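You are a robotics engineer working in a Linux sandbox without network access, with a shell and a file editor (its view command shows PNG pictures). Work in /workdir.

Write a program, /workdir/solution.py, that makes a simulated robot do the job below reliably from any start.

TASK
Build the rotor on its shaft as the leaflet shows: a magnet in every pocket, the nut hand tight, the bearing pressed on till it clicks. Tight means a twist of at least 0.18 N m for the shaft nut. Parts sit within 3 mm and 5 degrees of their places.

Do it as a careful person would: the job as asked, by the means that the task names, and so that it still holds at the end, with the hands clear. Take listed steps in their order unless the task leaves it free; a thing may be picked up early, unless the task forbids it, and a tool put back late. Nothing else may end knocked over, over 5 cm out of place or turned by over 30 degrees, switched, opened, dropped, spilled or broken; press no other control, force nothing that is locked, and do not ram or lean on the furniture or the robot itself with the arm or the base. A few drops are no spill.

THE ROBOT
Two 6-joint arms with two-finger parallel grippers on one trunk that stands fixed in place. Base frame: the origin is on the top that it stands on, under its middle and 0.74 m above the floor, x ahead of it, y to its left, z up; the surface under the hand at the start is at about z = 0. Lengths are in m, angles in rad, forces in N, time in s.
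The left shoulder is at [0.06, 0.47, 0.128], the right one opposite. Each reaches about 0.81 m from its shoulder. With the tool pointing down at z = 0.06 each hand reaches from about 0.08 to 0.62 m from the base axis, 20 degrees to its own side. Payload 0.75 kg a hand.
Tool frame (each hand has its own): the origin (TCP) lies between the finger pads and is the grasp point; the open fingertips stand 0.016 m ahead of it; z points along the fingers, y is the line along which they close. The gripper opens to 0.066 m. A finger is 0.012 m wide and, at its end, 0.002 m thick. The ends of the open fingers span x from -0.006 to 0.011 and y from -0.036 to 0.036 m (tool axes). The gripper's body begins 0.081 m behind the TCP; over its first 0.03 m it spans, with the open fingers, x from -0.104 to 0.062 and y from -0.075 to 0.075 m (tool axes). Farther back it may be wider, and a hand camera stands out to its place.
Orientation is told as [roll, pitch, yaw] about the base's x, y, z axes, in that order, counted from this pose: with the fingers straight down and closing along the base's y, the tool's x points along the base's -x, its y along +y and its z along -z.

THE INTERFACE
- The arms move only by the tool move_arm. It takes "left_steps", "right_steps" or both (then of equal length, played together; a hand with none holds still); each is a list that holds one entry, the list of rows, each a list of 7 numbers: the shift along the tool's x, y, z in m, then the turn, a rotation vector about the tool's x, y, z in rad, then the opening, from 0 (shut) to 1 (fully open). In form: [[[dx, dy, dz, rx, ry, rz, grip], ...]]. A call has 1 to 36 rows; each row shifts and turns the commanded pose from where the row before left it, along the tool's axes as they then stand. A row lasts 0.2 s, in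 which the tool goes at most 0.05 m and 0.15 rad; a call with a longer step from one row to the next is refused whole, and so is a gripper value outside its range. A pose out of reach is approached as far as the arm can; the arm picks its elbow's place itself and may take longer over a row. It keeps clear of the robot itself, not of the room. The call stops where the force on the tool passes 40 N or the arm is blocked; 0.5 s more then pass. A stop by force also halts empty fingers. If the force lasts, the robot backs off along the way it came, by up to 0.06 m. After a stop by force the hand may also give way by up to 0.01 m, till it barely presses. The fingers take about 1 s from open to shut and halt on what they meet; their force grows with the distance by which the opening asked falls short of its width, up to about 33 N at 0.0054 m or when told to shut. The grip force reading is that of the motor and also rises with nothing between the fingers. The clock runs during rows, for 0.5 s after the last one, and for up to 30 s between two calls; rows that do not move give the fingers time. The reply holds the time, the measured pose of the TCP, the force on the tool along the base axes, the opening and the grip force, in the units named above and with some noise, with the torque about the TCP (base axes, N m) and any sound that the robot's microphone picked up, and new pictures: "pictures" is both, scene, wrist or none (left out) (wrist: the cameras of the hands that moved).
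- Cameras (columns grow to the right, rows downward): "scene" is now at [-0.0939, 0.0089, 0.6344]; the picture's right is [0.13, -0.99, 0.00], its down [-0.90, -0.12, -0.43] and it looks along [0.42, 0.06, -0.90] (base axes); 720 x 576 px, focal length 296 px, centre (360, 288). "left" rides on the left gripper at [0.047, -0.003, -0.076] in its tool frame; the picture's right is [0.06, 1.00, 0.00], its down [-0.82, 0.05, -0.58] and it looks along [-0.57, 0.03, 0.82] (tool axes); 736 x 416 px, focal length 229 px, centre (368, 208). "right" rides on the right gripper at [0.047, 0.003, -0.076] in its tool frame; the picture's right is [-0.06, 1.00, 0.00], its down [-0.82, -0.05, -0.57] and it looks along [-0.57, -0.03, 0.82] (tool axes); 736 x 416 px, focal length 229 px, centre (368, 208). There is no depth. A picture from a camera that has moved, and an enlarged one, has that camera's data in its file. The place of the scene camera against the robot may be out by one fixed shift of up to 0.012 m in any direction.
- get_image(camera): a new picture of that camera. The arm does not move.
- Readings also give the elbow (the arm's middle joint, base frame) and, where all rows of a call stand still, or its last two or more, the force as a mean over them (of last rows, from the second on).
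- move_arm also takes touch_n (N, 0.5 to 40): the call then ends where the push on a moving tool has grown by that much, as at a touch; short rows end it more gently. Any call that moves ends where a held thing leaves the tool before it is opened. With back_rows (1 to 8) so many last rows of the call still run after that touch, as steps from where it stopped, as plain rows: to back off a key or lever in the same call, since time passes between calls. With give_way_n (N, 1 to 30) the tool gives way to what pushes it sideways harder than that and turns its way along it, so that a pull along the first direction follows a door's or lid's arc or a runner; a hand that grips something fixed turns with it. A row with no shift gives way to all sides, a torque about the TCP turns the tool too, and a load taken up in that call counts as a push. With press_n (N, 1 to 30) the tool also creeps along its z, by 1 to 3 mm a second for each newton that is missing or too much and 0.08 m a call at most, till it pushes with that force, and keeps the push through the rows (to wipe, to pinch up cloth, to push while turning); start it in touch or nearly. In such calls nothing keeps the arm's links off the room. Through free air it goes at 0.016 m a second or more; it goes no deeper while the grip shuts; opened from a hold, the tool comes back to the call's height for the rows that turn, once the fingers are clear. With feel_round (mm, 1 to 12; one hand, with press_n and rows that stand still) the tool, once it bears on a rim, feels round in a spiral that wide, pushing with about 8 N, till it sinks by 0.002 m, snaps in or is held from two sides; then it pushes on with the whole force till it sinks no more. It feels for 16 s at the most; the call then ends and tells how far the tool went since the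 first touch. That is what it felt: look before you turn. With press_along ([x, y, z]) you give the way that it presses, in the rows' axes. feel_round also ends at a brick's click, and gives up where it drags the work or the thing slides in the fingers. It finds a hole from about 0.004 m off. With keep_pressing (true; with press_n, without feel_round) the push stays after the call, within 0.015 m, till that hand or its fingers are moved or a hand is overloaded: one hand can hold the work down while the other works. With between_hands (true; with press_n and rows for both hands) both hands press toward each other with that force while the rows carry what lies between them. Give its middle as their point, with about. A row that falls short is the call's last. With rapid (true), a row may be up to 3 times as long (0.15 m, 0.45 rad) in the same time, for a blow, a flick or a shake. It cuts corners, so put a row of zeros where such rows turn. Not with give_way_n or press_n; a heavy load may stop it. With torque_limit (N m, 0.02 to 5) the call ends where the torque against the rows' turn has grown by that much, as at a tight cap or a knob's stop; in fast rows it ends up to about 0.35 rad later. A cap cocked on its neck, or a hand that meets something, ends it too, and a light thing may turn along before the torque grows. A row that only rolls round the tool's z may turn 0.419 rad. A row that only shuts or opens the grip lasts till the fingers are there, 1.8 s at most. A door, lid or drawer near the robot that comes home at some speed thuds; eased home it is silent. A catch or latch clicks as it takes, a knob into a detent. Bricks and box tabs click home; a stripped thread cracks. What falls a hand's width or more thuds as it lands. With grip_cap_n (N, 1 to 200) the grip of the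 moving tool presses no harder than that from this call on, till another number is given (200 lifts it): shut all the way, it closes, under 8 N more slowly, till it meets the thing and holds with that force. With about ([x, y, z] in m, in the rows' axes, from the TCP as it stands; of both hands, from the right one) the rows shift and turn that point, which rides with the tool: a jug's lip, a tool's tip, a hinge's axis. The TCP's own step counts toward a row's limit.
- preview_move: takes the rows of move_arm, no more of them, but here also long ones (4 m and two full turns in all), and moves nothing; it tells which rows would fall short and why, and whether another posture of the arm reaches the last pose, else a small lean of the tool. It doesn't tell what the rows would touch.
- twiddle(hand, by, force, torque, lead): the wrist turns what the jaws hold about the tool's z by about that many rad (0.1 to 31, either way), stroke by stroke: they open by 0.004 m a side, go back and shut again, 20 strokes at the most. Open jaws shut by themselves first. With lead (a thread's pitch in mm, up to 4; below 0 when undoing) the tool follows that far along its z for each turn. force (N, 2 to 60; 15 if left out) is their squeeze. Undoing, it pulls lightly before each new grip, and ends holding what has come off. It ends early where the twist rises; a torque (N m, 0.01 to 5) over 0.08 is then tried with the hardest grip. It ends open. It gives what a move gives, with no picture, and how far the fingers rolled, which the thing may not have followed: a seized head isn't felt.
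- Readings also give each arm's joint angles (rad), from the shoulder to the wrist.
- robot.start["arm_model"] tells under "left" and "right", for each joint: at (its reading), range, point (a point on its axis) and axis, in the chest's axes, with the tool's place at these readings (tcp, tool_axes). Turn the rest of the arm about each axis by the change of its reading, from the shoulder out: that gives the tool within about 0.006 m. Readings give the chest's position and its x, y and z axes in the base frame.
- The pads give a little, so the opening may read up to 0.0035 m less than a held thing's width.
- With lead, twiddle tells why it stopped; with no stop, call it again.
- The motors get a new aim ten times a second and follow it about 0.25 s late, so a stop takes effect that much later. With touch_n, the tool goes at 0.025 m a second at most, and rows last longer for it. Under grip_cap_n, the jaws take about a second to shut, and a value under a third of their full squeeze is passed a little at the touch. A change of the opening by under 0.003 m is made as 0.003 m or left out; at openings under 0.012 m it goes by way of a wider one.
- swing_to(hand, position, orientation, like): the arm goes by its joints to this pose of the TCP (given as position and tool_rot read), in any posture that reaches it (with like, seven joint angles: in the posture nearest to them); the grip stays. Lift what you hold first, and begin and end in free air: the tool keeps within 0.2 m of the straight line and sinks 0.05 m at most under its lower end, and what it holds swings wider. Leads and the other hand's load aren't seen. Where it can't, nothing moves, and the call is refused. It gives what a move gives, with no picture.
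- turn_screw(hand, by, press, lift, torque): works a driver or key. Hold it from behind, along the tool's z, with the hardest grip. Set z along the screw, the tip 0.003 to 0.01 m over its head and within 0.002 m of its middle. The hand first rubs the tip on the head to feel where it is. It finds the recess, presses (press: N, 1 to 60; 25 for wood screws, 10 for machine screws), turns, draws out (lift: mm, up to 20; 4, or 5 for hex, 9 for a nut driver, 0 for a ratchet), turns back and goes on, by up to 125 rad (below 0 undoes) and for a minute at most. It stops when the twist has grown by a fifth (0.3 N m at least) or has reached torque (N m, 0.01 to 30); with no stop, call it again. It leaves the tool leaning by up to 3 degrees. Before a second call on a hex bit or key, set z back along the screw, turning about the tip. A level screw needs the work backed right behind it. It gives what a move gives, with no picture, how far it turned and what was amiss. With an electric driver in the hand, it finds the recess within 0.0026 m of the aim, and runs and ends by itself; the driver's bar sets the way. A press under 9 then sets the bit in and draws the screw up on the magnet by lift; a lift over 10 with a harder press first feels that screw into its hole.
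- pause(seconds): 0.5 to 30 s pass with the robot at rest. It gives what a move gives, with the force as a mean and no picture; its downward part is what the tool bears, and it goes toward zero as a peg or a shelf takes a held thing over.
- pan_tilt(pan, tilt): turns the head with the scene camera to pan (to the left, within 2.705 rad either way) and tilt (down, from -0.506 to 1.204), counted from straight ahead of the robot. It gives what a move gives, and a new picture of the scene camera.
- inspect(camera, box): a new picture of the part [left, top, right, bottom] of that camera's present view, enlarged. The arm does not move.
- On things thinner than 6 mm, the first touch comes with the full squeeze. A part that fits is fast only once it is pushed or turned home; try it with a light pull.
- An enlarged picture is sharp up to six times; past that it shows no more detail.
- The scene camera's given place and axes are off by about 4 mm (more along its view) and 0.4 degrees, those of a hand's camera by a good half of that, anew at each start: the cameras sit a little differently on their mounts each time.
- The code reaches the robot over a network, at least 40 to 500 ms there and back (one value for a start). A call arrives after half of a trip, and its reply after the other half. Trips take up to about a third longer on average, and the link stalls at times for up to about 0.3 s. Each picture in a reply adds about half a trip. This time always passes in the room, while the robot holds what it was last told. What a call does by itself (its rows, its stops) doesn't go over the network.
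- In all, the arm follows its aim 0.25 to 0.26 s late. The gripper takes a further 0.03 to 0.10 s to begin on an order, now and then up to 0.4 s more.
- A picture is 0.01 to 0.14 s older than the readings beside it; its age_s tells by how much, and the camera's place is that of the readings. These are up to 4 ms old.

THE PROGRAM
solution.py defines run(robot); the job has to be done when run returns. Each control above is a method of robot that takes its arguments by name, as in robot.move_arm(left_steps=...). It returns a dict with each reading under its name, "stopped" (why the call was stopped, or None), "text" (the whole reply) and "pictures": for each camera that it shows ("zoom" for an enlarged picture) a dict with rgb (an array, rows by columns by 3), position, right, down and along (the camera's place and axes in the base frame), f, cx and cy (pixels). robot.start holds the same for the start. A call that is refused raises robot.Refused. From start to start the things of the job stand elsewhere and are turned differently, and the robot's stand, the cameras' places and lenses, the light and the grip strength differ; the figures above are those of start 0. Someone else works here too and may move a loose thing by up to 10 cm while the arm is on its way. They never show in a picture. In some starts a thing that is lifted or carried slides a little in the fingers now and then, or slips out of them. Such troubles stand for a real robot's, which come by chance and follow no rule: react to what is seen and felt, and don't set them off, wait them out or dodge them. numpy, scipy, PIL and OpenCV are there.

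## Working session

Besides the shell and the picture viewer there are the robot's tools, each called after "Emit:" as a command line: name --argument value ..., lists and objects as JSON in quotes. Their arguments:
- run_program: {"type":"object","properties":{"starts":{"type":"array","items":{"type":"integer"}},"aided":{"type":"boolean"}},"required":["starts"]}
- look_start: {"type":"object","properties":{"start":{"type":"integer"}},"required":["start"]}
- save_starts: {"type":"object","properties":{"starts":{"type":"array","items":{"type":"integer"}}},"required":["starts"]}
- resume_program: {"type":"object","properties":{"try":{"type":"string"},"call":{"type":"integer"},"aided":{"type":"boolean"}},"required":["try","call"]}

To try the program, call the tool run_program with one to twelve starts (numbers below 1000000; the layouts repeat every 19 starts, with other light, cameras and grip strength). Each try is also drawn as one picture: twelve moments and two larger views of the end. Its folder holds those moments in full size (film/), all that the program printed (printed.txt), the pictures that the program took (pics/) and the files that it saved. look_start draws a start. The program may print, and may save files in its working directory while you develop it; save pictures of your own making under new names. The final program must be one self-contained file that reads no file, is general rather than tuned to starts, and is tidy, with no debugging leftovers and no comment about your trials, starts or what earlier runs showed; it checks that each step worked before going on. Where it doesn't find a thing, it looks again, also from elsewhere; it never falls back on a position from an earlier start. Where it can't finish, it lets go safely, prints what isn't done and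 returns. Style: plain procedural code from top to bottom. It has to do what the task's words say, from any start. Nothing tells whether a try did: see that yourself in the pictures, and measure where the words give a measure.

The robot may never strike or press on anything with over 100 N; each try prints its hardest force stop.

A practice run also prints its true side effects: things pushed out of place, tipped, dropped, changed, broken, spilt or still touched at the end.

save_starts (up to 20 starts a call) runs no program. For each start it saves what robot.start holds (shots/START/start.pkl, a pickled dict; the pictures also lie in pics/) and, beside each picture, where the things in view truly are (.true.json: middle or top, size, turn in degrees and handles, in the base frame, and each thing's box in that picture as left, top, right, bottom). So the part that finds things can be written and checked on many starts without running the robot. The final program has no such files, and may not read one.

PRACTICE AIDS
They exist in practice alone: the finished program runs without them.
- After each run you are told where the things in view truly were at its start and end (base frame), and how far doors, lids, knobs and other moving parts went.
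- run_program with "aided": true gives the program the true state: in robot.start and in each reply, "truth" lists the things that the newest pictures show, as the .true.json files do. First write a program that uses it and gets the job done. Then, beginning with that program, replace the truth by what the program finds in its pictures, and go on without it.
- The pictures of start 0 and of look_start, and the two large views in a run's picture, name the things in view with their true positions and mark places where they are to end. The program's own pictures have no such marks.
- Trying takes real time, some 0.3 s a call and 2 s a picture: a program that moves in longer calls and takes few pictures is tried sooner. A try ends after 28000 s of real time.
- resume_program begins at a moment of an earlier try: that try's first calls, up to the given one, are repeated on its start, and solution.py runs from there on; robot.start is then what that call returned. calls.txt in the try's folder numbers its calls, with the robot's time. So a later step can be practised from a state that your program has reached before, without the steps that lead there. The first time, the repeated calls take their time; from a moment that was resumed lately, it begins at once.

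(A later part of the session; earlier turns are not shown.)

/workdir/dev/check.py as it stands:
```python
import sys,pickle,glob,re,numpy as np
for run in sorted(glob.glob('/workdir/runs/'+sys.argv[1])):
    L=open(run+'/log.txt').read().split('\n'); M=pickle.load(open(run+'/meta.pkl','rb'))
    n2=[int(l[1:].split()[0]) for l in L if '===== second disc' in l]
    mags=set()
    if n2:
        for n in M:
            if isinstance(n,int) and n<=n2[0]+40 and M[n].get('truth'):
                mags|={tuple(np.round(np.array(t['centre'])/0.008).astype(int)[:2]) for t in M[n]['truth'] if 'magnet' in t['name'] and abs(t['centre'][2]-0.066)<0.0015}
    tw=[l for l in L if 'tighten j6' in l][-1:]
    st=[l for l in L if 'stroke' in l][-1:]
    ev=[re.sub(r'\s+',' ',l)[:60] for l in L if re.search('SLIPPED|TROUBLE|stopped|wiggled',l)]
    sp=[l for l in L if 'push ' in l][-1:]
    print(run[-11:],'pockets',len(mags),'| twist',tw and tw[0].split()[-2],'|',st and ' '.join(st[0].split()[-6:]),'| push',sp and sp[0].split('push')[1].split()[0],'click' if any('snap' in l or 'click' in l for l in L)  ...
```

Emit:
run_program --starts '[94,89,96,97,98,99,100,101,102,103,104,105]' --aided true

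```text
start 94: the program ran to its end; ended at 884 s after 554 calls; force stops 0; side effects: none; picture: runs/039_start94/film.png
truly, at the start (base frame, m): lamination stack middle [0.262, 0.049, 0.016], turned 82.0 degrees; brass end disc middle [0.117, 0.142, 0.017], turned -106.0 degrees; brass end disc middle [0.115, 0.238, 0.017], turned -40.0 degrees; magnet blank middle [0.122, -0.14, 0.02], turned -90.0 degrees; magnet blank middle [0.122, -0.19, 0.02], turned -90.0 degrees; magnet blank middle [0.122, -0.24, 0.02], turned -90.0 degrees; magnet blank middle [0.178, -0.14, 0.02], turned -90.0 degrees; magnet blank middle [0.178, -0.19, 0.02], turned -90.0 degrees; magnet blank middle [0.178, -0.24, 0.02], turned -90.0 degrees; shaft nut middle [-0.024, -0.243, 0.005], turned -52.0 degrees; rotor bearing middle [0.277, -0.251, 0.005], turned 83.0 degrees; clipboard middle [0.415, 0.46, 0.009], turned -95.0 degrees; rotor leaflet middle [0.472, 0.019, 0.133], turned -100.0 degrees
truly, at the end (base frame, m): lamination stack middle [0.15, 0.0, 0.066], turned -90.0 degrees; brass end disc middle [0.15, 0.0, 0.085], turned -92.0 degrees; brass end disc middle [0.15, 0.0, 0.047], turned -90.0 degrees; rotor bearing middle [0.15, 0.0, 0.104], turned -87.0 degrees; clipboard middle [0.415, 0.46, 0.009], turned -95.0 degrees

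start 89: the program ran to its end; ended at 1794 s after 876 calls; force stops 0; side effects: none; picture: runs/039_start89/film.png
truly, at the start (base frame, m): lamination stack middle [0.206, 0.055, 0.016], turned 51.0 degrees; brass end disc middle [0.065, 0.092, 0.017], turned -120.0 degrees; brass end disc middle [0.065, 0.188, 0.017], turned -40.0 degrees; magnet blank middle [0.072, -0.19, 0.02], turned -90.0 degrees; magnet blank middle [0.072, -0.24, 0.02], turned -90.0 degrees; magnet blank middle [0.072, -0.29, 0.02], turned -90.0 degrees; magnet blank middle [0.128, -0.19, 0.02], turned -90.0 degrees; magnet blank middle [0.128, -0.24, 0.02], turned -90.0 degrees; magnet blank middle [0.128, -0.29, 0.02], turned -90.0 degrees; shaft nut middle [0.211, -0.283, 0.005], turned -143.0 degrees; rotor bearing middle [0.228, -0.351, 0.005], turned -149.0 degrees; clipboard middle [0.365, 0.41, 0.009], turned -95.0 degrees
truly, at the end (base frame, m): lamination stack middle [0.1, -0.05, 0.066], turned -89.0 degrees; brass end disc middle [0.1, -0.05, 0.085], turned -90.0 degrees; brass end disc middle [0.1, -0.05, 0.047], turned -92.0 degrees; rotor bearing middle [0.1, -0.05, 0.104], turned 13.0 degrees; clipboard middle [0.365, 0.41, 0.009], turned -95.0 degrees

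start 96: the program ran to its end; ended at 152 s after 98 calls; force stops 0; side effects: none; picture: runs/039_start96/film.png
truly, at the start (base frame, m): lamination stack middle [0.375, -0.094, 0.016], turned 15.0 degrees; brass end disc middle [0.215, 0.142, 0.017], turned -120.0 degrees; brass end disc middle [0.215, 0.238, 0.017], turned -40.0 degrees; magnet blank middle [0.222, -0.14, 0.02], turned -90.0 degrees; magnet blank middle [0.222, -0.19, 0.02], turned -90.0 degrees; magnet blank middle [0.222, -0.24, 0.02], turned -90.0 degrees; magnet blank middle [0.278, -0.14, 0.02], turned -90.0 degrees; magnet blank middle [0.278, -0.19, 0.02], turned -90.0 degrees; magnet blank middle [0.278, -0.24, 0.02], turned -90.0 degrees; shaft nut middle [0.375, 0.137, 0.005], turned -79.0 degrees; rotor bearing middle [0.061, -0.094, 0.005], turned 24.0 degrees; rotor leaflet middle [0.525, -0.009, 0.133], turned -88.0 degrees
truly, at the end (base frame, m): lamination stack middle [0.418, 0.032, 0.016], turned -65.0 degrees; brass end disc middle [0.25, 0.0, 0.047], turned -90.0 degrees; brass end disc middle [0.215, 0.238, 0.017], turned -40.0 degrees; magnet blank middle [0.222, -0.14, 0.02], turned -90.0 degrees; magnet blank middle [0.222, -0.19, 0.02], turned -90.0 degrees; magnet blank middle [0.222, -0.24, 0.02], turned -90.0 degrees; magnet blank middle [0.278, -0.14, 0.02], turned -90.0 degrees; magnet blank middle [0.278, -0.19, 0.02], turned -90.0 degrees; magnet blank middle [0.278, -0.24, 0.02], turned -90.0 degrees; shaft nut middle [0.375, 0.137, 0.005], turned -79.0 degrees; rotor bearing middle [0.061, -0.094, 0.005], turned 24.0 degrees; clipboard middle [0.515, 0.46, 0.009], turned -95.0 degrees
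Not done: stack, magnet 1, magnet 2, magnet 3, magnet 4, magnet 5, magnet 6, second disc, nut, tightening the nut, bearing, pressing the bearing - a part has slipped

start 97: the program ran to its end; ended at 1025 s after 635 calls; force stops 0; side effects: none; picture: runs/039_start97/film.png
truly, at the start (base frame, m): lamination stack middle [0.249, 0.264, 0.016], turned 140.0 degrees; brass end disc middle [0.114, 0.24, 0.017], turned -127.0 degrees; brass end disc middle [0.115, 0.338, 0.017], turned -40.0 degrees; magnet blank middle [0.122, -0.04, 0.02], turned -90.0 degrees; magnet blank middle [0.122, -0.09, 0.02], turned -90.0 degrees; magnet blank middle [0.122, -0.14, 0.02], turned -90.0 degrees; magnet blank middle [0.178, -0.04, 0.02], turned -90.0 degrees; magnet blank middle [0.178, -0.09, 0.02], turned -90.0 degrees; magnet blank middle [0.178, -0.14, 0.02], turned -90.0 degrees; shaft nut middle [0.107, -0.213, 0.005], turned -80.0 degrees; rotor bearing middle [0.255, 0.038, 0.005], turned -30.0 degrees; rotor leaflet middle [0.43, 0.022, 0.133], turned -92.0 degrees; clipboard middle [0.415, 0.56, 0.009], turned -95.0 degrees
truly, at the end (base frame, m): lamination stack middle [0.15, 0.1, 0.066], turned -91.0 degrees; brass end disc middle [0.15, 0.1, 0.047], turned -91.0 degrees; brass end disc middle [0.15, 0.1, 0.085], turned -91.0 degrees; rotor bearing middle [0.15, 0.1, 0.104], turned 160.0 degrees; clipboard middle [0.415, 0.56, 0.009], turned -95.0 degrees

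start 98: the program ran to its end; ended at 1064 s after 657 calls; force stops 0; side effects: none; picture: runs/039_start98/film.png
truly, at the start (base frame, m): lamination stack middle [0.286, 0.175, 0.016], turned -36.0 degrees; brass end disc middle [0.165, 0.142, 0.017], turned -120.0 degrees; brass end disc middle [0.167, 0.238, 0.017], turned -44.0 degrees; magnet blank middle [0.172, -0.14, 0.02], turned -90.0 degrees; magnet blank middle [0.172, -0.19, 0.02], turned -90.0 degrees; magnet blank middle [0.172, -0.24, 0.02], turned -90.0 degrees; magnet blank middle [0.228, -0.14, 0.02], turned -90.0 degrees; magnet blank middle [0.228, -0.19, 0.02], turned -90.0 degrees; magnet blank middle [0.228, -0.24, 0.02], turned -90.0 degrees; shaft nut middle [0.36, -0.293, 0.005], turned -162.0 degrees; rotor bearing middle [0.319, 0.057, 0.005], turned -38.0 degrees; rotor leaflet middle [0.513, -0.037, 0.133], turned -87.0 degrees
truly, at the end (base frame, m): lamination stack middle [0.2, 0.0, 0.066], turned -91.0 degrees; brass end disc middle [0.2, 0.0, 0.085], turned -87.0 degrees; brass end disc middle [0.2, 0.0, 0.047], turned -91.0 degrees; rotor bearing middle [0.2, 0.0, 0.104], turned -28.0 degrees; clipboard middle [0.465, 0.46, 0.009], turned -95.0 degrees

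start 99: the program ran to its end; ended at 1195 s after 639 calls; force stops 0; side effects: none; picture: runs/039_start99/film.png
truly, at the start (base frame, m): lamination stack middle [0.266, 0.173, 0.016], turned -23.0 degrees; brass end disc middle [0.115, 0.092, 0.017], turned -120.0 degrees; brass end disc middle [0.114, 0.186, 0.017], turned -31.0 degrees; magnet blank middle [0.122, -0.19, 0.02], turned -90.0 degrees; magnet blank middle [0.122, -0.24, 0.02], turned -90.0 degrees; magnet blank middle [0.122, -0.29, 0.02], turned -90.0 degrees; magnet blank middle [0.178, -0.19, 0.02], turned -90.0 degrees; magnet blank middle [0.178, -0.24, 0.02], turned -90.0 degrees; magnet blank middle [0.178, -0.29, 0.02], turned -90.0 degrees; shaft nut middle [0.005, -0.171, 0.005], turned 32.0 degrees; rotor bearing middle [0.21, -0.387, 0.005], turned -22.0 degrees; clipboard middle [0.415, 0.41, 0.009], turned -95.0 degrees; rotor leaflet middle [0.406, -0.131, 0.133], turned -82.0 degrees
truly, at the end (base frame, m): lamination stack middle [0.15, -0.05, 0.066], turned -91.0 degrees; brass end disc middle [0.15, -0.05, 0.085], turned -93.0 degrees; brass end disc middle [0.15, -0.05, 0.047], turned -92.0 degrees; rotor bearing middle [0.15, -0.05, 0.104], turned -114.0 degrees; clipboard middle [0.415, 0.41, 0.009], turned -95.0 degrees; rotor leaflet middle [0.406, -0.131, 0.133], turned -82.0 degrees

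start 100: the program ran to its end; ended at 975 s after 534 calls; force stops 0; side effects: none; picture: runs/039_start100/film.png
truly, at the start (base frame, m): lamination stack middle [0.314, 0.156, 0.016], turned -104.0 degrees; brass end disc middle [0.215, 0.142, 0.017], turned -120.0 degrees; brass end disc middle [0.215, 0.238, 0.017], turned -40.0 degrees; magnet blank middle [0.222, -0.14, 0.02], turned -90.0 degrees; magnet blank middle [0.222, -0.19, 0.02], turned -90.0 degrees; magnet blank middle [0.222, -0.24, 0.02], turned -90.0 degrees; magnet blank middle [0.278, -0.14, 0.02], turned -90.0 degrees; magnet blank middle [0.278, -0.19, 0.02], turned -90.0 degrees; magnet blank middle [0.278, -0.24, 0.02], turned -90.0 degrees; shaft nut middle [0.377, -0.166, 0.005], turned -46.0 degrees; rotor bearing middle [0.111, -0.039, 0.005], turned -93.0 degrees; rotor leaflet middle [0.539, -0.092, 0.133], turned -91.0 degrees
truly, at the end (base frame, m): lamination stack middle [0.25, 0.0, 0.066], turned -91.0 degrees; brass end disc middle [0.25, 0.0, 0.047], turned -91.0 degrees; brass end disc middle [0.25, 0.0, 0.085], turned -92.0 degrees; rotor bearing middle [0.25, 0.0, 0.104], turned -171.0 degrees; clipboard middle [0.515, 0.46, 0.009], turned -95.0 degrees; rotor leaflet middle [0.539, -0.092, 0.133], turned -91.0 degrees

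start 101: the program ran to its end; ended at 982 s after 615 calls; force stops 0; side effects: none; picture: runs/039_start101/film.png
truly, at the start (base frame, m): lamination stack middle [0.322, 0.294, 0.016], turned 86.0 degrees; brass end disc middle [0.215, 0.192, 0.017], turned -120.0 degrees; brass end disc middle [0.215, 0.288, 0.017], turned -40.0 degrees; magnet blank middle [0.222, -0.09, 0.02], turned -90.0 degrees; magnet blank middle [0.222, -0.14, 0.02], turned -90.0 degrees; magnet blank middle [0.222, -0.19, 0.02], turned -90.0 degrees; magnet blank middle [0.278, -0.09, 0.02], turned -90.0 degrees; magnet blank middle [0.278, -0.14, 0.02], turned -90.0 degrees; magnet blank middle [0.278, -0.19, 0.02], turned -90.0 degrees; shaft nut middle [0.169, 0.038, 0.005], turned -69.0 degrees; rotor bearing middle [0.092, -0.017, 0.005], turned 52.0 degrees; rotor leaflet middle [0.513, -0.041, 0.133], turned -101.0 degrees
truly, at the end (base frame, m): lamination stack middle [0.25, 0.05, 0.066], turned -90.0 degrees; brass end disc middle [0.25, 0.05, 0.085], turned -87.0 degrees; brass end disc middle [0.25, 0.05, 0.047], turned -90.0 degrees; rotor bearing middle [0.25, 0.05, 0.104], turned -108.0 degrees; clipboard middle [0.515, 0.51, 0.009], turned -95.0 degrees

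start 102: the program ran to its end; ended at 1002 s after 607 calls; force stops 0; side effects: none; picture: runs/039_start102/film.png
truly, at the start (base frame, m): lamination stack middle [0.298, 0.123, 0.016], turned 42.0 degrees; brass end disc middle [0.164, 0.194, 0.017], turned -117.0 degrees; brass end disc middle [0.167, 0.287, 0.017], turned -42.0 degrees; magnet blank middle [0.172, -0.09, 0.02], turned -90.0 degrees; magnet blank middle [0.172, -0.14, 0.02], turned -90.0 degrees; magnet blank middle [0.172, -0.19, 0.02], turned -90.0 degrees; magnet blank middle [0.228, -0.09, 0.02], turned -90.0 degrees; magnet blank middle [0.228, -0.14, 0.02], turned -90.0 degrees; magnet blank middle [0.228, -0.19, 0.02], turned -90.0 degrees; shaft nut middle [0.302, -0.104, 0.005], turned -170.0 degrees; rotor bearing middle [0.089, -0.001, 0.005], turned 179.0 degrees; rotor leaflet middle [0.486, 0.044, 0.133], turned -91.0 degrees
truly, at the end (base frame, m): lamination stack middle [0.2, 0.05, 0.066], turned -91.0 degrees; brass end disc middle [0.2, 0.05, 0.085], turned -87.0 degrees; brass end disc middle [0.2, 0.05, 0.047], turned -92.0 degrees; shaft nut middle [0.2, 0.05, 0.092], turned 103.0 degrees; rotor bearing middle [0.2, 0.05, 0.104], turned 128.0 degrees; clipboard middle [0.465, 0.51, 0.009], turned -95.0 degrees

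start 103: the program ran to its end; ended at 1007 s after 590 calls; force stops 0; side effects: none; picture: runs/039_start103/film.png
truly, at the start (base frame, m): lamination stack middle [0.316, 0.062, 0.016], turned 76.0 degrees; brass end disc middle [0.165, 0.092, 0.017], turned -120.0 degrees; brass end disc middle [0.165, 0.188, 0.017], turned -40.0 degrees; magnet blank middle [0.172, -0.19, 0.02], turned -90.0 degrees; magnet blank middle [0.172, -0.24, 0.02], turned -90.0 degrees; magnet blank middle [0.172, -0.29, 0.02], turned -90.0 degrees; magnet blank middle [0.228, -0.19, 0.02], turned -90.0 degrees; magnet blank middle [0.228, -0.24, 0.02], turned -90.0 degrees; magnet blank middle [0.228, -0.29, 0.02], turned -90.0 degrees; shaft nut middle [0.282, -0.114, 0.005], turned -85.0 degrees; rotor bearing middle [0.28, -0.017, 0.005], turned 103.0 degrees; rotor leaflet middle [0.477, -0.124, 0.133], turned -88.0 degrees
truly, at the end (base frame, m): lamination stack middle [0.2, -0.05, 0.066], turned -93.0 degrees; brass end disc middle [0.2, -0.05, 0.085], turned -90.0 degrees; brass end disc middle [0.2, -0.05, 0.047], turned -94.0 degrees; rotor bearing middle [0.2, -0.05, 0.104], turned -75.0 degrees; clipboard middle [0.465, 0.41, 0.009], turned -95.0 degrees; rotor leaflet middle [0.477, -0.124, 0.133], turned -88.0 degrees

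start 104: the program ran to its end; ended at 1027 s after 602 calls; force stops 0; side effects: none; picture: runs/039_start104/film.png
truly, at the start (base frame, m): lamination stack middle [0.206, 0.169, 0.016], turned 52.0 degrees; brass end disc middle [0.115, 0.092, 0.017], turned -120.0 degrees; brass end disc middle [0.115, 0.188, 0.017], turned -40.0 degrees; magnet blank middle [0.122, -0.19, 0.02], turned -90.0 degrees; magnet blank middle [0.122, -0.24, 0.02], turned -90.0 degrees; magnet blank middle [0.122, -0.29, 0.02], turned -90.0 degrees; magnet blank middle [0.178, -0.19, 0.02], turned -90.0 degrees; magnet blank middle [0.178, -0.24, 0.02], turned -90.0 degrees; magnet blank middle [0.178, -0.29, 0.02], turned -90.0 degrees; shaft nut middle [0.259, -0.305, 0.005], turned -159.0 degrees; rotor bearing middle [0.217, 0.019, 0.005], turned 178.0 degrees; rotor leaflet middle [0.412, -0.137, 0.133], turned -83.0 degrees; clipboard middle [0.415, 0.41, 0.009], turned -95.0 degrees
truly, at the end (base frame, m): lamination stack middle [0.15, -0.05, 0.066], turned -91.0 degrees; brass end disc middle [0.15, -0.05, 0.085], turned -91.0 degrees; brass end disc middle [0.15, -0.05, 0.047], turned -91.0 degrees; rotor bearing middle [0.15, -0.05, 0.104], turned 179.0 degrees; clipboard middle [0.415, 0.41, 0.009], turned -95.0 degrees; rotor leaflet middle [0.412, -0.137, 0.133], turned -83.0 degrees

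start 105: the program ran to its end; ended at 925 s after 557 calls; force stops 0; side effects: none; picture: runs/039_start105/film.png
truly, at the start (base frame, m): lamination stack middle [0.217, 0.071, 0.016], turned -43.0 degrees; brass end disc middle [0.115, 0.092, 0.017], turned -120.0 degrees; brass end disc middle [0.115, 0.188, 0.017], turned -40.0 degrees; magnet blank middle [0.122, -0.19, 0.02], turned -90.0 degrees; magnet blank middle [0.122, -0.24, 0.02], turned -90.0 degrees; magnet blank middle [0.122, -0.29, 0.02], turned -90.0 degrees; magnet blank middle [0.178, -0.19, 0.02], turned -90.0 degrees; magnet blank middle [0.178, -0.24, 0.02], turned -90.0 degrees; magnet blank middle [0.178, -0.29, 0.02], turned -90.0 degrees; shaft nut middle [0.232, -0.106, 0.005], turned 83.0 degrees; rotor bearing middle [0.063, -0.128, 0.005], turned 157.0 degrees; clipboard middle [0.415, 0.41, 0.009], turned -95.0 degrees
truly, at the end (base frame, m): lamination stack middle [0.15, -0.05, 0.066], turned -91.0 degrees; brass end disc middle [0.15, -0.05, 0.047], turned -91.0 degrees; brass end disc middle [0.15, -0.05, 0.085], turned -91.0 degrees; rotor bearing middle [0.15, -0.05, 0.104], turned 119.0 degrees; clipboard middle [0.415, 0.41, 0.009], turned -95.0 degrees
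```

```bash
cd /workdir; ls runs | tail -15; grep -n -A30 TROUBLE runs/039_start96/log.txt | head -120
```

```text
037_start94
037_start95
038_start94
039_start100
039_start101
039_start102
039_start103
039_start104
039_start105
039_start89
039_start94
039_start96
039_start97
039_start98
039_start99
74:[ 91   138s] TROUBLE Slipped() Traceback (most recent call last):
75-  File "solution.py", line 1836, in bring
76-    (drop_in if part is A_MAGNET else slide_on)(job, arm, part, held, turn_seat(job, arm, part, held, seat))
77-    ~~~~~~~~~~~~~~~~~~~~~~~~~~~~~~~~~~~~~~~~~~~^^^^^^^^^^^^^^^^^^^^^^^^^^^^^^^^^^^^^^^^^^^^^^^^^^^^^^^^^^^^^
78-  File "solution.py", line 1334, in slide_on
79-    travel(arm, at_height(seat, SHAFT_TIP + 0.018) @ inv(held))
80-    ~~~~~~^^^^^^^^^^^^^^^^^^^^^^^^^^^^^^^^^^^^^^^^^^^^^^^^^^^^^
81-  File "solution.py", line 771, in travel
82-    if not gets_to(arm, T):
83-           ~~~~~~~^^^^^^^^
84-  File "solution.py", line 757, in gets_to
85-    if arm.tool[2, 3] < height - 0.01 and not move(arm, start, 0.02, rest=0, learn=False) and arm.reply["stopped"]:
86-                                              ~~~~^^^^^^^^^^^^^^^^^^^^^^^^^^^^^^^^^^^^^^^
87-  File "solution.py", line 648, in move
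88-    return drive(arm, [joints_for(arm, P) for P in line(arm, arm.tool, T, stride)], **options)
89-  File "solution.py", line 1931, in <lambda>
90-    globals()[name] = functools.wraps(f)(lambda *a, **k: w(f, *a, **k))
91-                                                         ~^^^^^^^^^^^^
92-  File "solution.py", line 1975, in _
93-    r = f(arm, path, rest, learn, **k)
94-  File "solution.py", line 641, in drive
95-    done = command(arm, aims, rest, **options)
96-  File "solution.py", line 597, in command
97-    raise Slipped
98-<run_path>.Slipped
99-
100-During handling of the above exception, another exception occurred:
101-
102-Traceback (most recent call last):
103-  File "solution.py", line 1896, in run
104-    build(job)
```

```bash
cd /workdir; python3 dev/check.py '039_*'; grep -c RESYNC runs/039_*/log.txt; wc -l dev/p*.py
```

```text
39_start100 pockets 6 | twist 0.36 | stroke 7 z 85.7 left 0.2 | push 14 click | slips 0 wig 1 looks 0 []
39_start101 pockets 6 | twist 0.34 | stroke 7 z 86.7 left 0.2 | push 14 click | slips 0 wig 2 looks 0 []
39_start102 pockets 6 | twist 0.37 | stroke 7 z 87.7 left 0.2 | push 14 click | slips 0 wig 6 looks 3 []
39_start103 pockets 6 | twist 0.35 | stroke 7 z 87.4 left 0.2 | push 14 click | slips 0 wig 10 looks 2 []
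39_start104 pockets 6 | twist 0.35 | stroke 7 z 87.3 left 0.2 | push 14 click | slips 0 wig 7 looks 2 []
39_start105 pockets 6 | twist 0.36 | stroke 7 z 88.4 left 0.2 | push 14 click | slips 0 wig 5 looks 0 []
039_start89 pockets 7 | twist 0.36 | stroke 11 z 87.9 left 0.2 | push 14 click | slips 4 wig 7 looks 7 []
039_start94 pockets 6 | twist 0.33 | stroke 7 z 87.7 left 0.2 | push 14 click | slips 0 wig 5 looks 0 []
039_start96 pockets 0 | twist [] | [] | push [] NOCLICK | slips 1 wig 1 looks 0 ['[ 91   138s] TROUBLE Slipped() Traceback (most recent call last):']
039_start97 pockets 6 | twist 0.34 | stroke 7 z 87.0 left 0.2 | push 14 click | slips 0 wig 3 looks 0 []
039_start98 pockets 8 | twist 0.34 | stroke 7 z 87.5 left 0.2 | push 14 click | slips 1 wig 11 looks 2 []
039_start99 pockets 6 | twist 0.37 | stroke 7 z 87.6 left 0.2 | push 14 click | slips 1 wig 11 looks 2 []
runs/039_start100/log.txt:6
runs/039_start101/log.txt:6
runs/039_start102/log.txt:0
runs/039_start103/log.txt:3
runs/039_start104/log.txt:0
runs/039_start105/log.txt:0
runs/039_start89/log.txt:3
runs/039_start94/log.txt:1
runs/039_start96/log.txt:0
runs/039_start97/log.txt:0
runs/039_start98/log.txt:8
runs/039_start99/log.txt:4
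  106 dev/p1_geom.py
  171 dev/p2_models.py
  219 dev/p3_vision.py
  289 dev/p4_arm.py
  151 dev/p5_look.py
  200 dev/p6_plan.py
  151 dev/p7_handle.py
  247 dev/p8_mount.py
  244 dev/p9_a_astray.py
  123 dev/p9_z_run.py
 1901 total
```

```bash
cd /workdir; sed -n 40,150p runs/039_start96/log.txt | cut -c1-260
```

```text
[ 56    78s]    glide z 122.7 [ 0.2  0.3  0.3 -0.  -0.  -0.1] F [0.14, -0.21, -0.19] gap 53.1
[ 57    80s]    glide z 118.0 [ 0.1  0.3  0.5 -0.  -0.  -0. ] F [0.1, -0.57, 0.17] gap 53.1
[ 57    80s]    over z 118.0 [ 0.1  0.3  0.5 -0.  -0.  -0. ] F [0.1, -0.57, 0.17] gap 53.1
[ 58    82s]    lower 95.5 z 111.0 [-0.1 -0.6 -1.  -0.1  0.2  0. ] F [-0.31, -0.04, -0.16] gap 53.1
[ 59    83s]    lower 88.5 z 107.3 [ 0.3 -0.7  2.3 -0.2 -0.1 -0.1] F [0.88, -1.69, -0.33] gap 53.1
[ 60    85s]    lower 84.8 z 100.1 [-0.  -0.1 -1.2  0.2  0.1 -0.1] F [-0.21, 0.83, 0.71] gap 53.1
[ 61    87s]    lower 77.6 z 97.9 [ 0.1 -0.1  3.8  0.1  0.  -0.1] F [0.86, -2.12, -0.63] gap 53.1
[ 62    93s]    wiggled z 92.6 [-0.2  0.1 -0.3  0.1  0.  -0. ] F [1.14, -2.8, 0.7] gap 53.1
[ 63    94s]    lower 70.1 z 87.5 [-0.  -0.3  0.9 -0.2 -0.  -0. ] F [0.01, -0.63, 0.19] gap 53.1
[ 64    96s]    lower 65.0 z 80.5 [-0.1 -0.1 -1.  -0.   0.1  0.1] F [-0.4, 1.44, -0.94] gap 53.1
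[ 65    98s]    lower 58.0 z 74.8 [-0.2  0.1  0.3 -0.1 -0.1 -0. ] F [0.17, -0.79, 0.15] gap 53.1
[ 66   100s]    lower 52.3 z 68.2 [-0.3 -0.  -0.6  0.2  0.1 -0. ] F [-0.45, 0.01, -0.27] gap 53.1
[ 67   101s]    lower 45.7 z 63.5 [-0.2 -0.3  1.3 -0.3 -0.1  0. ] F [0.11, -0.16, 0.38] gap 53.1
[ 68   103s]    lower 43.2 z 59.8 [-0.2 -0.1  0.1  0.1  0.  -0. ] F [-0.98, 2.11, 0.18] gap 53.1
[ 68   103s] reached 43.3
[ 72   108s] on shaft disc 0.89 1.00 [ 244.2    8.1   43.1 -179.7    0. ] TRUE [250   0  47] -90.0
[ 72   108s] ===== stack checkpoint 72
[ 77   121s]   locate stack ['0.99 [368.2 -83.8  -2.   45.4]', '0.99 [368.2 -83.8  -2.   45.4]', '0.99 [368.2 -83.8  -2.   45.4]', '0.99 [368.2 -83.8  -2.   45.4]']
[ 77   121s] lying stack 0.99 [368.2 -83.8  -2.   45.4   0.2] TRUE [375 -94  16] 15.0
[ 77   121s] keyway [6.44 0.28 0.18 0.16 0.13 0.  ]
[ 80   125s]   locate stack ['0.99 [367.8 -83.7  -2.2  45.5]', '0.99 [367.8 -83.7  -2.2  45.5]', '0.99 [367.8 -83.7  -2.2  45.5]', '0.41 [369.6 -81.5  -2.7  48.8]']
[ 80   125s] lying stack 0.99 [367.8 -83.7  -2.2  45.5   0.3] TRUE [375 -94  16] 15.0
[ 80   125s] keyway [6.62 0.26 0.14 0.11 0.06 0.06]
[ 81   126s]    glide z 47.3 [ 1.5  1.8  1.7  0.5 -0.1 -0.3] F [-1.89, -2.51, 0.23] gap 66.1
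[ 82   127s]    glide z 41.3 [-0.  -0.6  0.6 -0.4 -0.4  0.2] F [-0.03, 0.28, 0.92] gap 66.1
[ 83   128s]    glide z 33.8 [-0.6 -1.2 -2.  -0.1  0.2 -0.2] F [-0.13, -0.07, 0.75] gap 66.1
[ 84   130s]    glide z 31.2 [ 0.1 -0.1  0.2  0.   0.1 -0.3] F [-0.75, -0.89, 0.49] gap 66.1
[ 85   131s]    glide z 28.4 [ 0.9  0.8  2.3  0.2 -0.  -0.2] F [0.2, 0.42, 1.04] gap 66.1
[ 86   132s]    settled z 24.8 [ 0.  -0.6 -1.3  0.1 -0.3 -0.2] F [0.9, 1.15, 0.3] gap 66.1
[ 87   134s]    shut z 24.9 [-0.6 -0.5 -1.2 -0.1 -0.2 -0.3] F [0.9, 0.55, 1.04] gap 53.4
[ 88   134s] held stack 0.93 0.98 [-0.5 -0.3 -0.4 -0.1 -0.1 -0.2] in hand [ 3.55 -0.27 26.71] at [367.3 -84.1  -1.8 -74.3   0.6] TRUE [375 -94  16] 15.0
[ 90   138s]    >> move_arm ['heard: thud', 'stopped in row 7 (right hand): the held thing left the tool; the commanded pose is now the measured one']
[ 90   138s] SLIPPED [363.5 -86.7 180.1 -47.2 178.4]
[ 91   138s]    >> move_arm ['stopped in row 1 (right hand): the held thing left the tool; the commanded pose is now the measured one']
[ 91   138s] TROUBLE Slipped() Traceback (most recent call last):
  File "solution.py", line 1836, in bring
    (drop_in if part is A_MAGNET else slide_on)(job, arm, part, held, turn_seat(job, arm, part, held, seat))
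    ~~~~~~~~~~~~~~~~~~~~~~~~~~~~~~~~~~~~~~~~~~~^^^^^^^^^^^^^^^^^^^^^^^^^^^^^^^^^^^^^^^^^^^^^^^^^^^^^^^^^^^^^
  File "solution.py", line 1334, in slide_on
    travel(arm, at_height(seat, SHAFT_TIP + 0.018) @ inv(held))
    ~~~~~~^^^^^^^^^^^^^^^^^^^^^^^^^^^^^^^^^^^^^^^^^^^^^^^^^^^^^
  File "solution.py", line 771, in travel
    if not gets_to(arm, T):
           ~~~~~~~^^^^^^^^
  File "solution.py", line 757, in gets_to
    if arm.tool[2, 3] < height - 0.01 and not move(arm, start, 0.02, rest=0, learn=False) and arm.reply["stopped"]:
                                              ~~~~^^^^^^^^^^^^^^^^^^^^^^^^^^^^^^^^^^^^^^^
  File "solution.py", line 648, in move
    return drive(arm, [joints_for(arm, P) for P in line(arm, arm.tool, T, stride)], **options)
  File "solution.py", line 1931, in <lambda>
    globals()[name] = functools.wraps(f)(lambda *a, **k: w(f, *a, **k))
                                                         ~^^^^^^^^^^^^
  File "solution.py", line 1975, in _
    r = f(arm, path, rest, learn, **k)
  File "solution.py", line 641, in drive
    done = command(arm, aims, rest, **options)
  File "solution.py", line 597, in command
    raise Slipped
<run_path>.Slipped

During handling of the above exception, another exception occurred:

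Traceback (most recent call last):
  File "solution.py", line 1896, in run
    build(job)
    ~~~~~^^^^^
  File "solution.py", line 1865, in build
    action(job, *details)
    ~~~~~~^^^^^^^^^^^^^^^
  File "solution.py", line 1843, in bring
    let_go(arm, open_for(part))
    ~~~~~~^^^^^^^^^^^^^^^^^^^^^
  File "solution.py", line 1203, in let_go
    relax(arm)
    ~~~~~^^^^^
  File "solution.py", line 713, in relax
    drive(arm, [arm.joints], learn=False)
    ~~~~~^^^^^^^^^^^^^^^^^^^^^^^^^^^^^^^^
  File "solution.py", line 1931, in <lambda>
    globals()[name] = functools.wraps(f)(lambda *a, **k: w(f, *a, **k))
                                                         ~^^^^^^^^^^^^
  File "solution.py", line 1975, in _
    r = f(arm, path, rest, learn, **k)
  File "solution.py", line 641, in drive
    done = command(arm, aims, rest, **options)
  File "solution.py", line 597, in command
    raise Slipped
<run_path>.Slipped
```

```bash
cd /workdir; cat dev/p9_z_run.py dev/p4_arm.py
```

```text
# ---------------------------------------------------------------- the job


HEAD_POSES = [(0.0, 1.15), (0.35, 1.0), (-0.35, 1.0)]  # pan, tilt
WANTED = [(A_STAND, 1, 0), (A_TRAY, 1, 0), (A_DISC, 2, PEG), (A_STACK, 1, 0), (A_BEARING, 1, 0), (A_NUT, 1, 0)]  # how many, how high


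def find_things(job):
    """Finds the things on the table, with the head turned another way if some aren't seen.
    Loose parts that are still missing are searched for with the hands' cameras when their turn comes."""
    found = {part.name: [] for part, _, _ in WANTED}
    for job.head in HEAD_POSES:
        job.first_view = job.view = survey(job)
        job.sheets = hide_sheets(job.view)
        for part, count, rest in WANTED:
            found[part.name] = max(find_in_scene(job.view, part, count, rest), found[part.name], key=len)
        if all(len(found[part.name]) == count for part, count, _ in WANTED):
            break
    if not found["stand"] or not found["tray"]:
        raise Trouble("the shaft's stand or the magnets' tray is not to be seen")
    job.stand, job.tray = (pose(T[:3, 3] * (1, 1, 0), rz(heading(T))) for T in found["stand"] + found["tray"])
    job.lying = dict(found, magnet=[job.tray @ T for T in TRAY_SLOTS])
    job.pegs = [P[:3, 3] * (1, 1, 0) for P in job.lying["disc"]]
    job.homes = loose_solids(job)
    job.built = [apply(job.stand, cylinder(*size)) for size in STAND_SOLIDS]


def prepare(job):
    """Finds the things, calibrates both arms on the stand, and sees where the shaft's key is."""
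    find_things(job)
    views = []
    for arm in job.arms[::-1]:
        use(job, arm)
        views += calibrate(arm, job.stand)
    job.stand = face_key(job.stand, views)


def bring(job, part, place):
    """Takes a part of this kind to its place on the stand."""
    seat = job.stand @ place
    astray = None
    for _ in range(12):
        if astray is not None or not job.lying[part.name]:
            recover(job, part, job.stand[:3, 3] if astray is None else astray, seat)
        arm, P, at_once = choose(job, part, seat)
        use(job, arm)
        astray = None
        if not go_over(job, arm, part, P, seat):
            continue
        try:
            held = take(job, arm, part, P, seat)
            if held is None:
                let_go(arm, open_for(part))
                astray = P[:3, 3]
            elif not at_once:
                relay(job, arm, part, held)
            else:
                (drop_in if part is A_MAGNET else slide_on)(job, arm, part, held, turn_seat(job, arm, part, held, seat))
                if is_seated(job, arm, part, seat):
                    break
                astray = arm.tool[:3, 3]
        except Slipped:
            log('SLIPPED', xyh(arm.tool))  #D
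            astray = arm.tool[:3, 3]
            let_go(arm, open_for(part))
            if norm(astray[:2] - seat[:2, 3]) < 0.02 and is_seated(job, arm, part, seat):
                break
    else:
        raise Trouble("the %s does not get to its place" % part.name)
    job.built.append(apply(seat, part.solid))


STEPS = [("first disc", bring, A_DISC, pose(COLLAR * UP)),
         ("stack", bring, A_STACK, pose(STACK_FOOT * UP)),
         *(("magnet %d" % (k + 1), bring, A_MAGNET, pose(STACK_FOOT * UP) @ pocket) for k, pocket in enumerate(POCKETS)),
         ("second disc", bring, A_DISC, pose(STACK_TOP * UP)),
         ("nut", bring, A_NUT, pose(THREAD_START * UP)),
         ("tightening the nut", screw_down),
         ("bearing", bring, A_BEARING, pose(BEARING_CATCH * UP)),
         ("pressing the bearing", press_home)]


def build(job):
    while job.steps:
        _, action, *details = job.steps[0]
        log('=====', job.steps[0][0], 'checkpoint', DBG.n); checkpoint(job)  #D
        action(job, *details)
        job.steps.pop(0)
    for arm in job.arms:
        park(arm)


def set_down(job, arm):
    """Lowers what the hand still holds onto a bare place, unless it is on the shaft."""
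    on_shaft = norm(arm.tool[:2, 3] - job.stand[:2, 3]) < 0.03 and arm.tool[2, 3] < SHAFT_TIP + TIPS
    for spot in [] if on_shaft else free_spots(job, arm.tool[:3, 3])[:1]:
        T = pose(spot + 0.05 * UP, arm.tool[:3, :3])
        travel(arm, shifted(T, 0.02 * UP))
        touch_down(arm, T, -UP, 0.045)


def withdraw(job, arm):
    """Lets go as gently as may be and takes the hand away."""
    failures = Trouble, Slipped, job.robot.Refused
    if arm.opening == 0 and arm.gap > 0.002:
        with suppress(*failures):
            set_down(job, arm)
    with suppress(*failures):
        let_go(arm, min(arm.gap + 0.012, FULL_GAP))
        park(arm)


def run(robot):
    arms = [make_arm(robot, name) for name in ("left", "right")]
    job = SimpleNamespace(robot=robot, arms=arms, last=None, failed=[], steps=list(STEPS))
    try:
        prepare(job)
        build(job)
    except (Trouble, Slipped, robot.Refused) as trouble:
        log('TROUBLE', repr(trouble), traceback.format_exc())  #D
        print("Not done:", ", ".join(step[0] for step in job.steps), "-", str(trouble) or "a part has slipped")
        for arm in sorted(arms, key=lambda arm: arm is not job.last):
            withdraw(job, arm)
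# ---------------------------------------------------------------- the arms
# The motors' readings are off by an angle at each joint. "Read" poses are in the robot's terms,
# all others are true ones. Each joint trails its command, by a lag that is learnt for either way.

FRICTION = np.array([3, 10, 5, 3, 4, 4]) * 1e-3
LOADED = np.array([8, 45, 45, 30, 20, 15]) * 1e-3  # the most that a load adds to the lag
FINEST = np.array([0.8, 3, 1.2, 1.5, 1.5, 4]) * 1e-3  # a joint isn't asked to turn by less
STIFFNESS = np.array([150, 200, 170, 60, 80, 7])  # N m for each rad of lag


def read_pose(reply, name):
    axes = Rotation.from_euler("xyz", reply[name + "_tool_rot"]).as_matrix() @ FINGERS_DOWN
    return pose(reply[name + "_position"], axes)


def make_arm(robot, name):
    model, chest = robot.start["arm_model"][name], np.array(robot.start["chest position"])
    used = [k for k, axis in enumerate(model["axis"]) if any(axis)]
    axes, points, at, limits = (np.array(model[key], float)[used] for key in ("axis", "point", "at", "range"))
    if axes[5] @ model["tool_axes"][2] < 0:  # the last joint is to count about the tool's z
        axes[5], at[5] = -axes[5], -at[5]
    home = pose(model["tcp"] + chest, Rotation.from_matrix(np.transpose(model["tool_axes"])).as_matrix())
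    arm = SimpleNamespace(robot=robot, name=name, side=1 if name == "left" else -1, axes=unit(axes), points=points + chest,
                          at=at, limits=limits, home=home, offsets=np.zeros(6), shift=np.zeros(3),
                          lag=np.array([-FRICTION, FRICTION]), aim=read_pose(robot.start, name), opening=FULL_GAP, barred=[])
    arm.lens = robot.start["pictures"][name]
    arm.mount = inv(arm.aim) @ camera_pose(arm.lens)
    take_readings(arm, robot.start)
    return arm


def forward(arm, joints):
    """The tool's pose at these joint angles, and how it is nudged by a turn of each joint."""
    T, axes, points = np.eye(4), [], []
    for axis, point, R in zip(arm.axes, arm.points, rot(arm.axes * (joints - arm.at)[:, None])):
        axes.append(T[:3, :3] @ axis)
        points.append(apply(T, point))
        T = T @ pose(point - R @ point, R)
    T = T @ arm.home
    return T, np.c_[np.cross(axes, T[:3, 3] - np.array(points)), axes].T


def bearing(arm, T):
    x, y, _ = apply(T, (0, 0, -WRIST)) - arm.points[1]
    return np.arctan2(y, x)


def roll(arm, T):
    """About the last joint's angle for this pose."""
    turn = heading(T @ inv(arm.home)) - bearing(arm, T) + bearing(arm, arm.home)
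    return wrap(arm.at[5] - turn)


def inverse(arm, T):
    """The joint angles that bring the tool to this pose, or as near as they can."""
    joints = np.r_[arm.at[:5], roll(arm, T)]
    joints[0] += arm.axes[0, 2] * (bearing(arm, T) - bearing(arm, arm.home))
    for _ in range(20):
        here, J = forward(arm, joints)
        step = np.linalg.solve(J.T @ J + 1e-6 * np.eye(6), J.T @ difference(T, here))
        joints += step * min(1, 0.4 / max(np.abs(step).max(), 1e-9))
        if np.abs(step).max() < 1e-5:
            break
    return wrap(joints)


def joints_for(arm, T):
    """What the joints read when the tool truly is at this pose."""
    return wrap(inverse(arm, shifted(T, -arm.shift)) - arm.offsets)


def true_pose(arm, joints):
    return shifted(forward(arm, joints + arm.offsets)[0], arm.shift)


def take_readings(arm, reply):
    arm.reply = reply
    arm.read = read_pose(reply, arm.name)
    arm.joints = inverse(arm, arm.read)
    arm.tool = true_pose(arm, arm.joints)
    arm.gap = reply[arm.name + "_finger_gap"]


def command(arm, aims, rest=2, **options):
    """Takes the commanded pose through the given read poses, a row for each, and then rests.
    Rows are rounded as the robot takes them, so that the commanded pose stays known."""
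    steps = []
    for aim in aims:
        whole = inv(arm.aim) @ aim
        for left in range(int(max(norm(whole[:3, 3]) / 0.049, norm(rotvec(whole)) / 0.147)) + 1, 0, -1):
            whole = inv(arm.aim) @ aim
            steps.append(np.r_[np.round(whole[:3, 3] / left, 4), np.round(rotvec(whole) / left, 3)])
            arm.aim = arm.aim @ pose(steps[-1][:3], rot(steps[-1][3:]))
    rows = [[*map(float, step), float(np.clip(arm.opening / FULL_GAP, 0, 1))] for step in steps + [np.zeros(6)] * rest]
    for k in range(0, len(rows), 36):
        reply = arm.robot.move_arm(**{arm.name + "_steps": [rows[k:k + 36]]}, **options)
        take_readings(arm, reply)
        if reply["stopped"]:
            arm.aim = arm.read
            if "left the tool" in reply["text"]:
                raise Slipped
            return False
        if "as far as the arm can" in reply["text"]:
            arm.aim = forward(arm, arm.joints + arm.lag.mean(0))[0]
            return False
    return True


def line(arm, A, B, stride):
    """Poses on the straight way from A to B. The tool turns the way that its last joint allows."""
    turn = wrap(bearing(arm, B) - bearing(arm, A)) - joints_for(arm, B)[5] + joints_for(arm, A)[5]
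    tilt = rotvec(rz(-turn) @ B[:3, :3] @ A[:3, :3].T)
    shift = B[:3, 3] - A[:3, 3]
    count = int(max(norm(shift) / stride, (abs(turn) + norm(tilt)) / 0.125)) + 1
    return [pose(A[:3, 3] + s * shift, rz(s * turn) @ rot(s * tilt) @ A[:3, :3]) for s in np.arange(1, count + 1) / count]


def hand_pose(position, yaw):
    """The tool with its fingers straight down. At yaw 0 its camera is on the side of -x."""
    return pose(position, rz(yaw) @ FINGERS_DOWN)


def learn_lag(arm, goal, sense):
    """Learns from how far the joints, last turned in this sense, have stayed short of the goal. A joint that
    trails in free air by more than any lag explains shows that the commanded pose is not where it was thought."""
    arm.lag += np.clip(goal - arm.joints, -0.03, 0.03) * np.where(np.array([[-1], [1]]) == sense, 0.8, 0.3 * np.abs(sense))
    half = np.clip(np.diff(arm.lag, axis=0)[0] / 2, 0.3 * FRICTION, 2.5 * FRICTION)
    arm.lag = np.clip(arm.lag.mean(0), -LOADED, LOADED) + [-half, half]
    trail = inverse(arm, arm.aim) - arm.joints
    lost = np.abs(trail) > LOADED + 3.5 * FRICTION
    if lost.any() and arm.tool[2, 3] > CRUISE - 0.02:
        log('RESYNC', arm.name, (trail / MM).round(), lost)  #D
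        arm.aim = forward(arm, arm.joints + np.where(lost, sense * FRICTION, trail))[0]
        arm.lag = np.where(lost, [-FRICTION, FRICTION], arm.lag)


def drive(arm, path, rest=2, learn=True, **options):
    """Takes the joints through a path of readings, kept off their ends, with each command ahead by the joint's lag."""
    path = np.clip(path, *(arm.limits + (0.06, -0.06)).T)
    aims, reached, sense = [], arm.joints, np.zeros(6)
    for joints in path:
        going = np.abs(joints - reached) > FINEST
        sense, reached = np.where(going, np.sign(joints - reached), sense), np.where(going, joints, reached)
        aims.append(forward(arm, joints + arm.lag.mean(0) + sense * np.diff(arm.lag, axis=0)[0] / 2)[0])
    done = command(arm, aims, rest, **options)
    if done and learn:
        learn_lag(arm, path[-1], sense)
    return done


def move(arm, T, stride=0.035, **options):
    return drive(arm, [joints_for(arm, P) for P in line(arm, arm.tool, T, stride)], **options)


def settle(arm, T, slack, tries=8):
    """Brings the tool to within slack of the pose: sideways (mm), in height (mm), in turn (degrees)."""
    weights = 1 / (np.repeat(slack, (2, 1, 3)) * np.repeat([MM, DEG], 3))
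    for _ in range(tries):
        miss = difference(T, arm.tool) * weights
        if max(norm(miss[:2]), abs(miss[2]), norm(miss[3:])) < 1:
            return True
        J = forward(arm, arm.joints + arm.offsets)[1] * weights[:, None]
        step = np.linalg.solve(J.T @ J + np.diag((0.025 / FINEST) ** 2), J.T @ miss)
        for _ in range(2):
            free = np.abs(step) > FINEST
            step = np.linalg.solve((J * free).T @ (J * free) + np.diag((0.025 / FINEST) ** 2), (J * free).T @ miss)
        if not drive(arm, [arm.joints + step]):
            break
    return False


def upward_force(arm):
    return arm.reply.get(arm.name + "_mean force", arm.reply[arm.name + "_wrist_force"])[2]


def glide(arm, T, slack):
    """On to the pose along its z in short steps, each of which corrects the one before.
    Tells whether the way was free."""
    rise = (arm.tool[:3, 3] - T[:3, 3]) @ -T[:3, 2]
    for left in np.linspace(rise, 0, max(1, round(rise / 0.0045)) + 1)[1:]:
        step, lag = shifted(T, -left * T[:3, 2]), arm.lag.copy()
        done = move(arm, step)
        state(arm, 'glide', step)  #D
        short = (step[:3, 3] - arm.tool[:3, 3]) @ T[:3, 2]
        if arm.reply["stopped"] or short > 0.002 and upward_force(arm) > 12 or short > 0.005 and (upward_force(arm) > 7 or not done):
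            arm.lag = lag
            return False
    if slack:
        settle(arm, T, (slack, 1.5, 0.8), 4)
    return True


def touch_down(arm, T, way, beyond):
    """Nears the pose along the way in short steps, till the tool bears on something or is that far beyond.
    Tells whether it bears."""
    if move(arm, shifted(T, -0.012 * way), 0.005):
        settle(arm, shifted(T, -0.012 * way), (1.2, 2, 1), 4)
    free = min(upward_force(arm), 1)
    for depth in np.arange(-0.009, beyond, 0.003):
        if arm.reply["stopped"]:
            return True
        step = shifted(T, depth * way)
        move(arm, step, 0.003, learn=False, rest=3)
        state(arm, 'touch', step)  #D
        if upward_force(arm) - free > (4 if depth > -0.004 else 8):
            return True
    return False


def push(arm, T, force):
    """Stays at the pose and bears down with that force."""
    joints = joints_for(arm, T)
    return drive(arm, [joints - force * forward(arm, joints + arm.offsets)[1][2] / STIFFNESS], rest=3, learn=False)


def relax(arm):
    drive(arm, [arm.joints], learn=False)


def spare_reach(arm, T):
    return STRETCH - norm(apply(T, (0, 0, -WRIST)) - arm.shift - arm.points[1])


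def within_reach(arm, T):
    """The pose, drawn toward the shoulder if need be."""
    while spare_reach(arm, T) < 0.005:
        T = shifted(T, rz(bearing(arm, T)) @ (-0.003, 0, 0))
    return T


def at_height(T, z):
    return shifted(T, (z - T[2, 3]) * UP)


def tilt(T):
    """How far the fingers are from pointing straight down."""
    return np.pi - lean(T)


def is_at(arm, T, slack):
    return norm(difference(T, arm.tool) * np.repeat((1, 0.1), 3)) < slack


def cross(arm, T):
    """Through free air to the pose: on a straight line or, with tilted fingers, by an even turn of all joints."""
    if max(tilt(arm.tool), tilt(T)) < 12 * DEG:
        return move(arm, T, rest=1)
    goal = joints_for(arm, T)
    count = int(np.abs(goal - arm.joints).max() / 0.07) + 2
    return drive(arm, list(np.linspace(arm.joints, goal, count)[1:]), rest=1)


def gets_to(arm, T):
    """Up, across and down to the pose. After a stop it tries again from higher up, and by way of
    the open middle where the robot's own body is in the way. Tells whether the hand got there."""
    for height in CRUISE + 0.035 * (max(tilt(arm.tool), tilt(T)) > 12 * DEG) + np.array([0, 0.025, 0.05]):
        if "robot's body" in arm.reply["text"] and arm.tool[2, 3] > 0.15:
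            command(arm, [shifted(arm.read, 0.04 * unit(arm.read[:3, 3] * (1, 1, 0) + (0.05, 0, 0)) + 0.015 * UP)])
            cross(arm, hand_pose((0.24, 0.15 * arm.side, 0.21), 0))
        start, end = (within_reach(arm, at_height(P, max(height, P[2, 3]))) for P in (arm.tool, T))
        if arm.tool[2, 3] < height - 0.01 and not move(arm, start, 0.02, rest=0, learn=False) and arm.reply["stopped"]:
            continue
        if not cross(arm, end) and (arm.reply["stopped"] or not is_at(arm, end, 0.03)):
            continue
        if norm(end[:3, 3] - T[:3, 3]) < 0.001 or move(arm, T, 0.02):
            return True
        if not arm.reply["stopped"]:
            return is_at(arm, T, 0.012)
    if arm.reply["stopped"]:
        raise Trouble("something is in the %s hand's way" % arm.name)
    return False


def travel(arm, T):
    if not gets_to(arm, T):
        raise Trouble("the %s arm does not reach far enough" % arm.name)


def park(arm):
    place = hand_pose((0.27, 0.44 * arm.side, 0.22), 0)
    if norm(arm.tool[:3, 3] - place[:3, 3]) > 0.04:
        travel(arm, place)


def set_opening(arm, gap):
    arm.opening = gap
    command(arm, [], rest=3)
```

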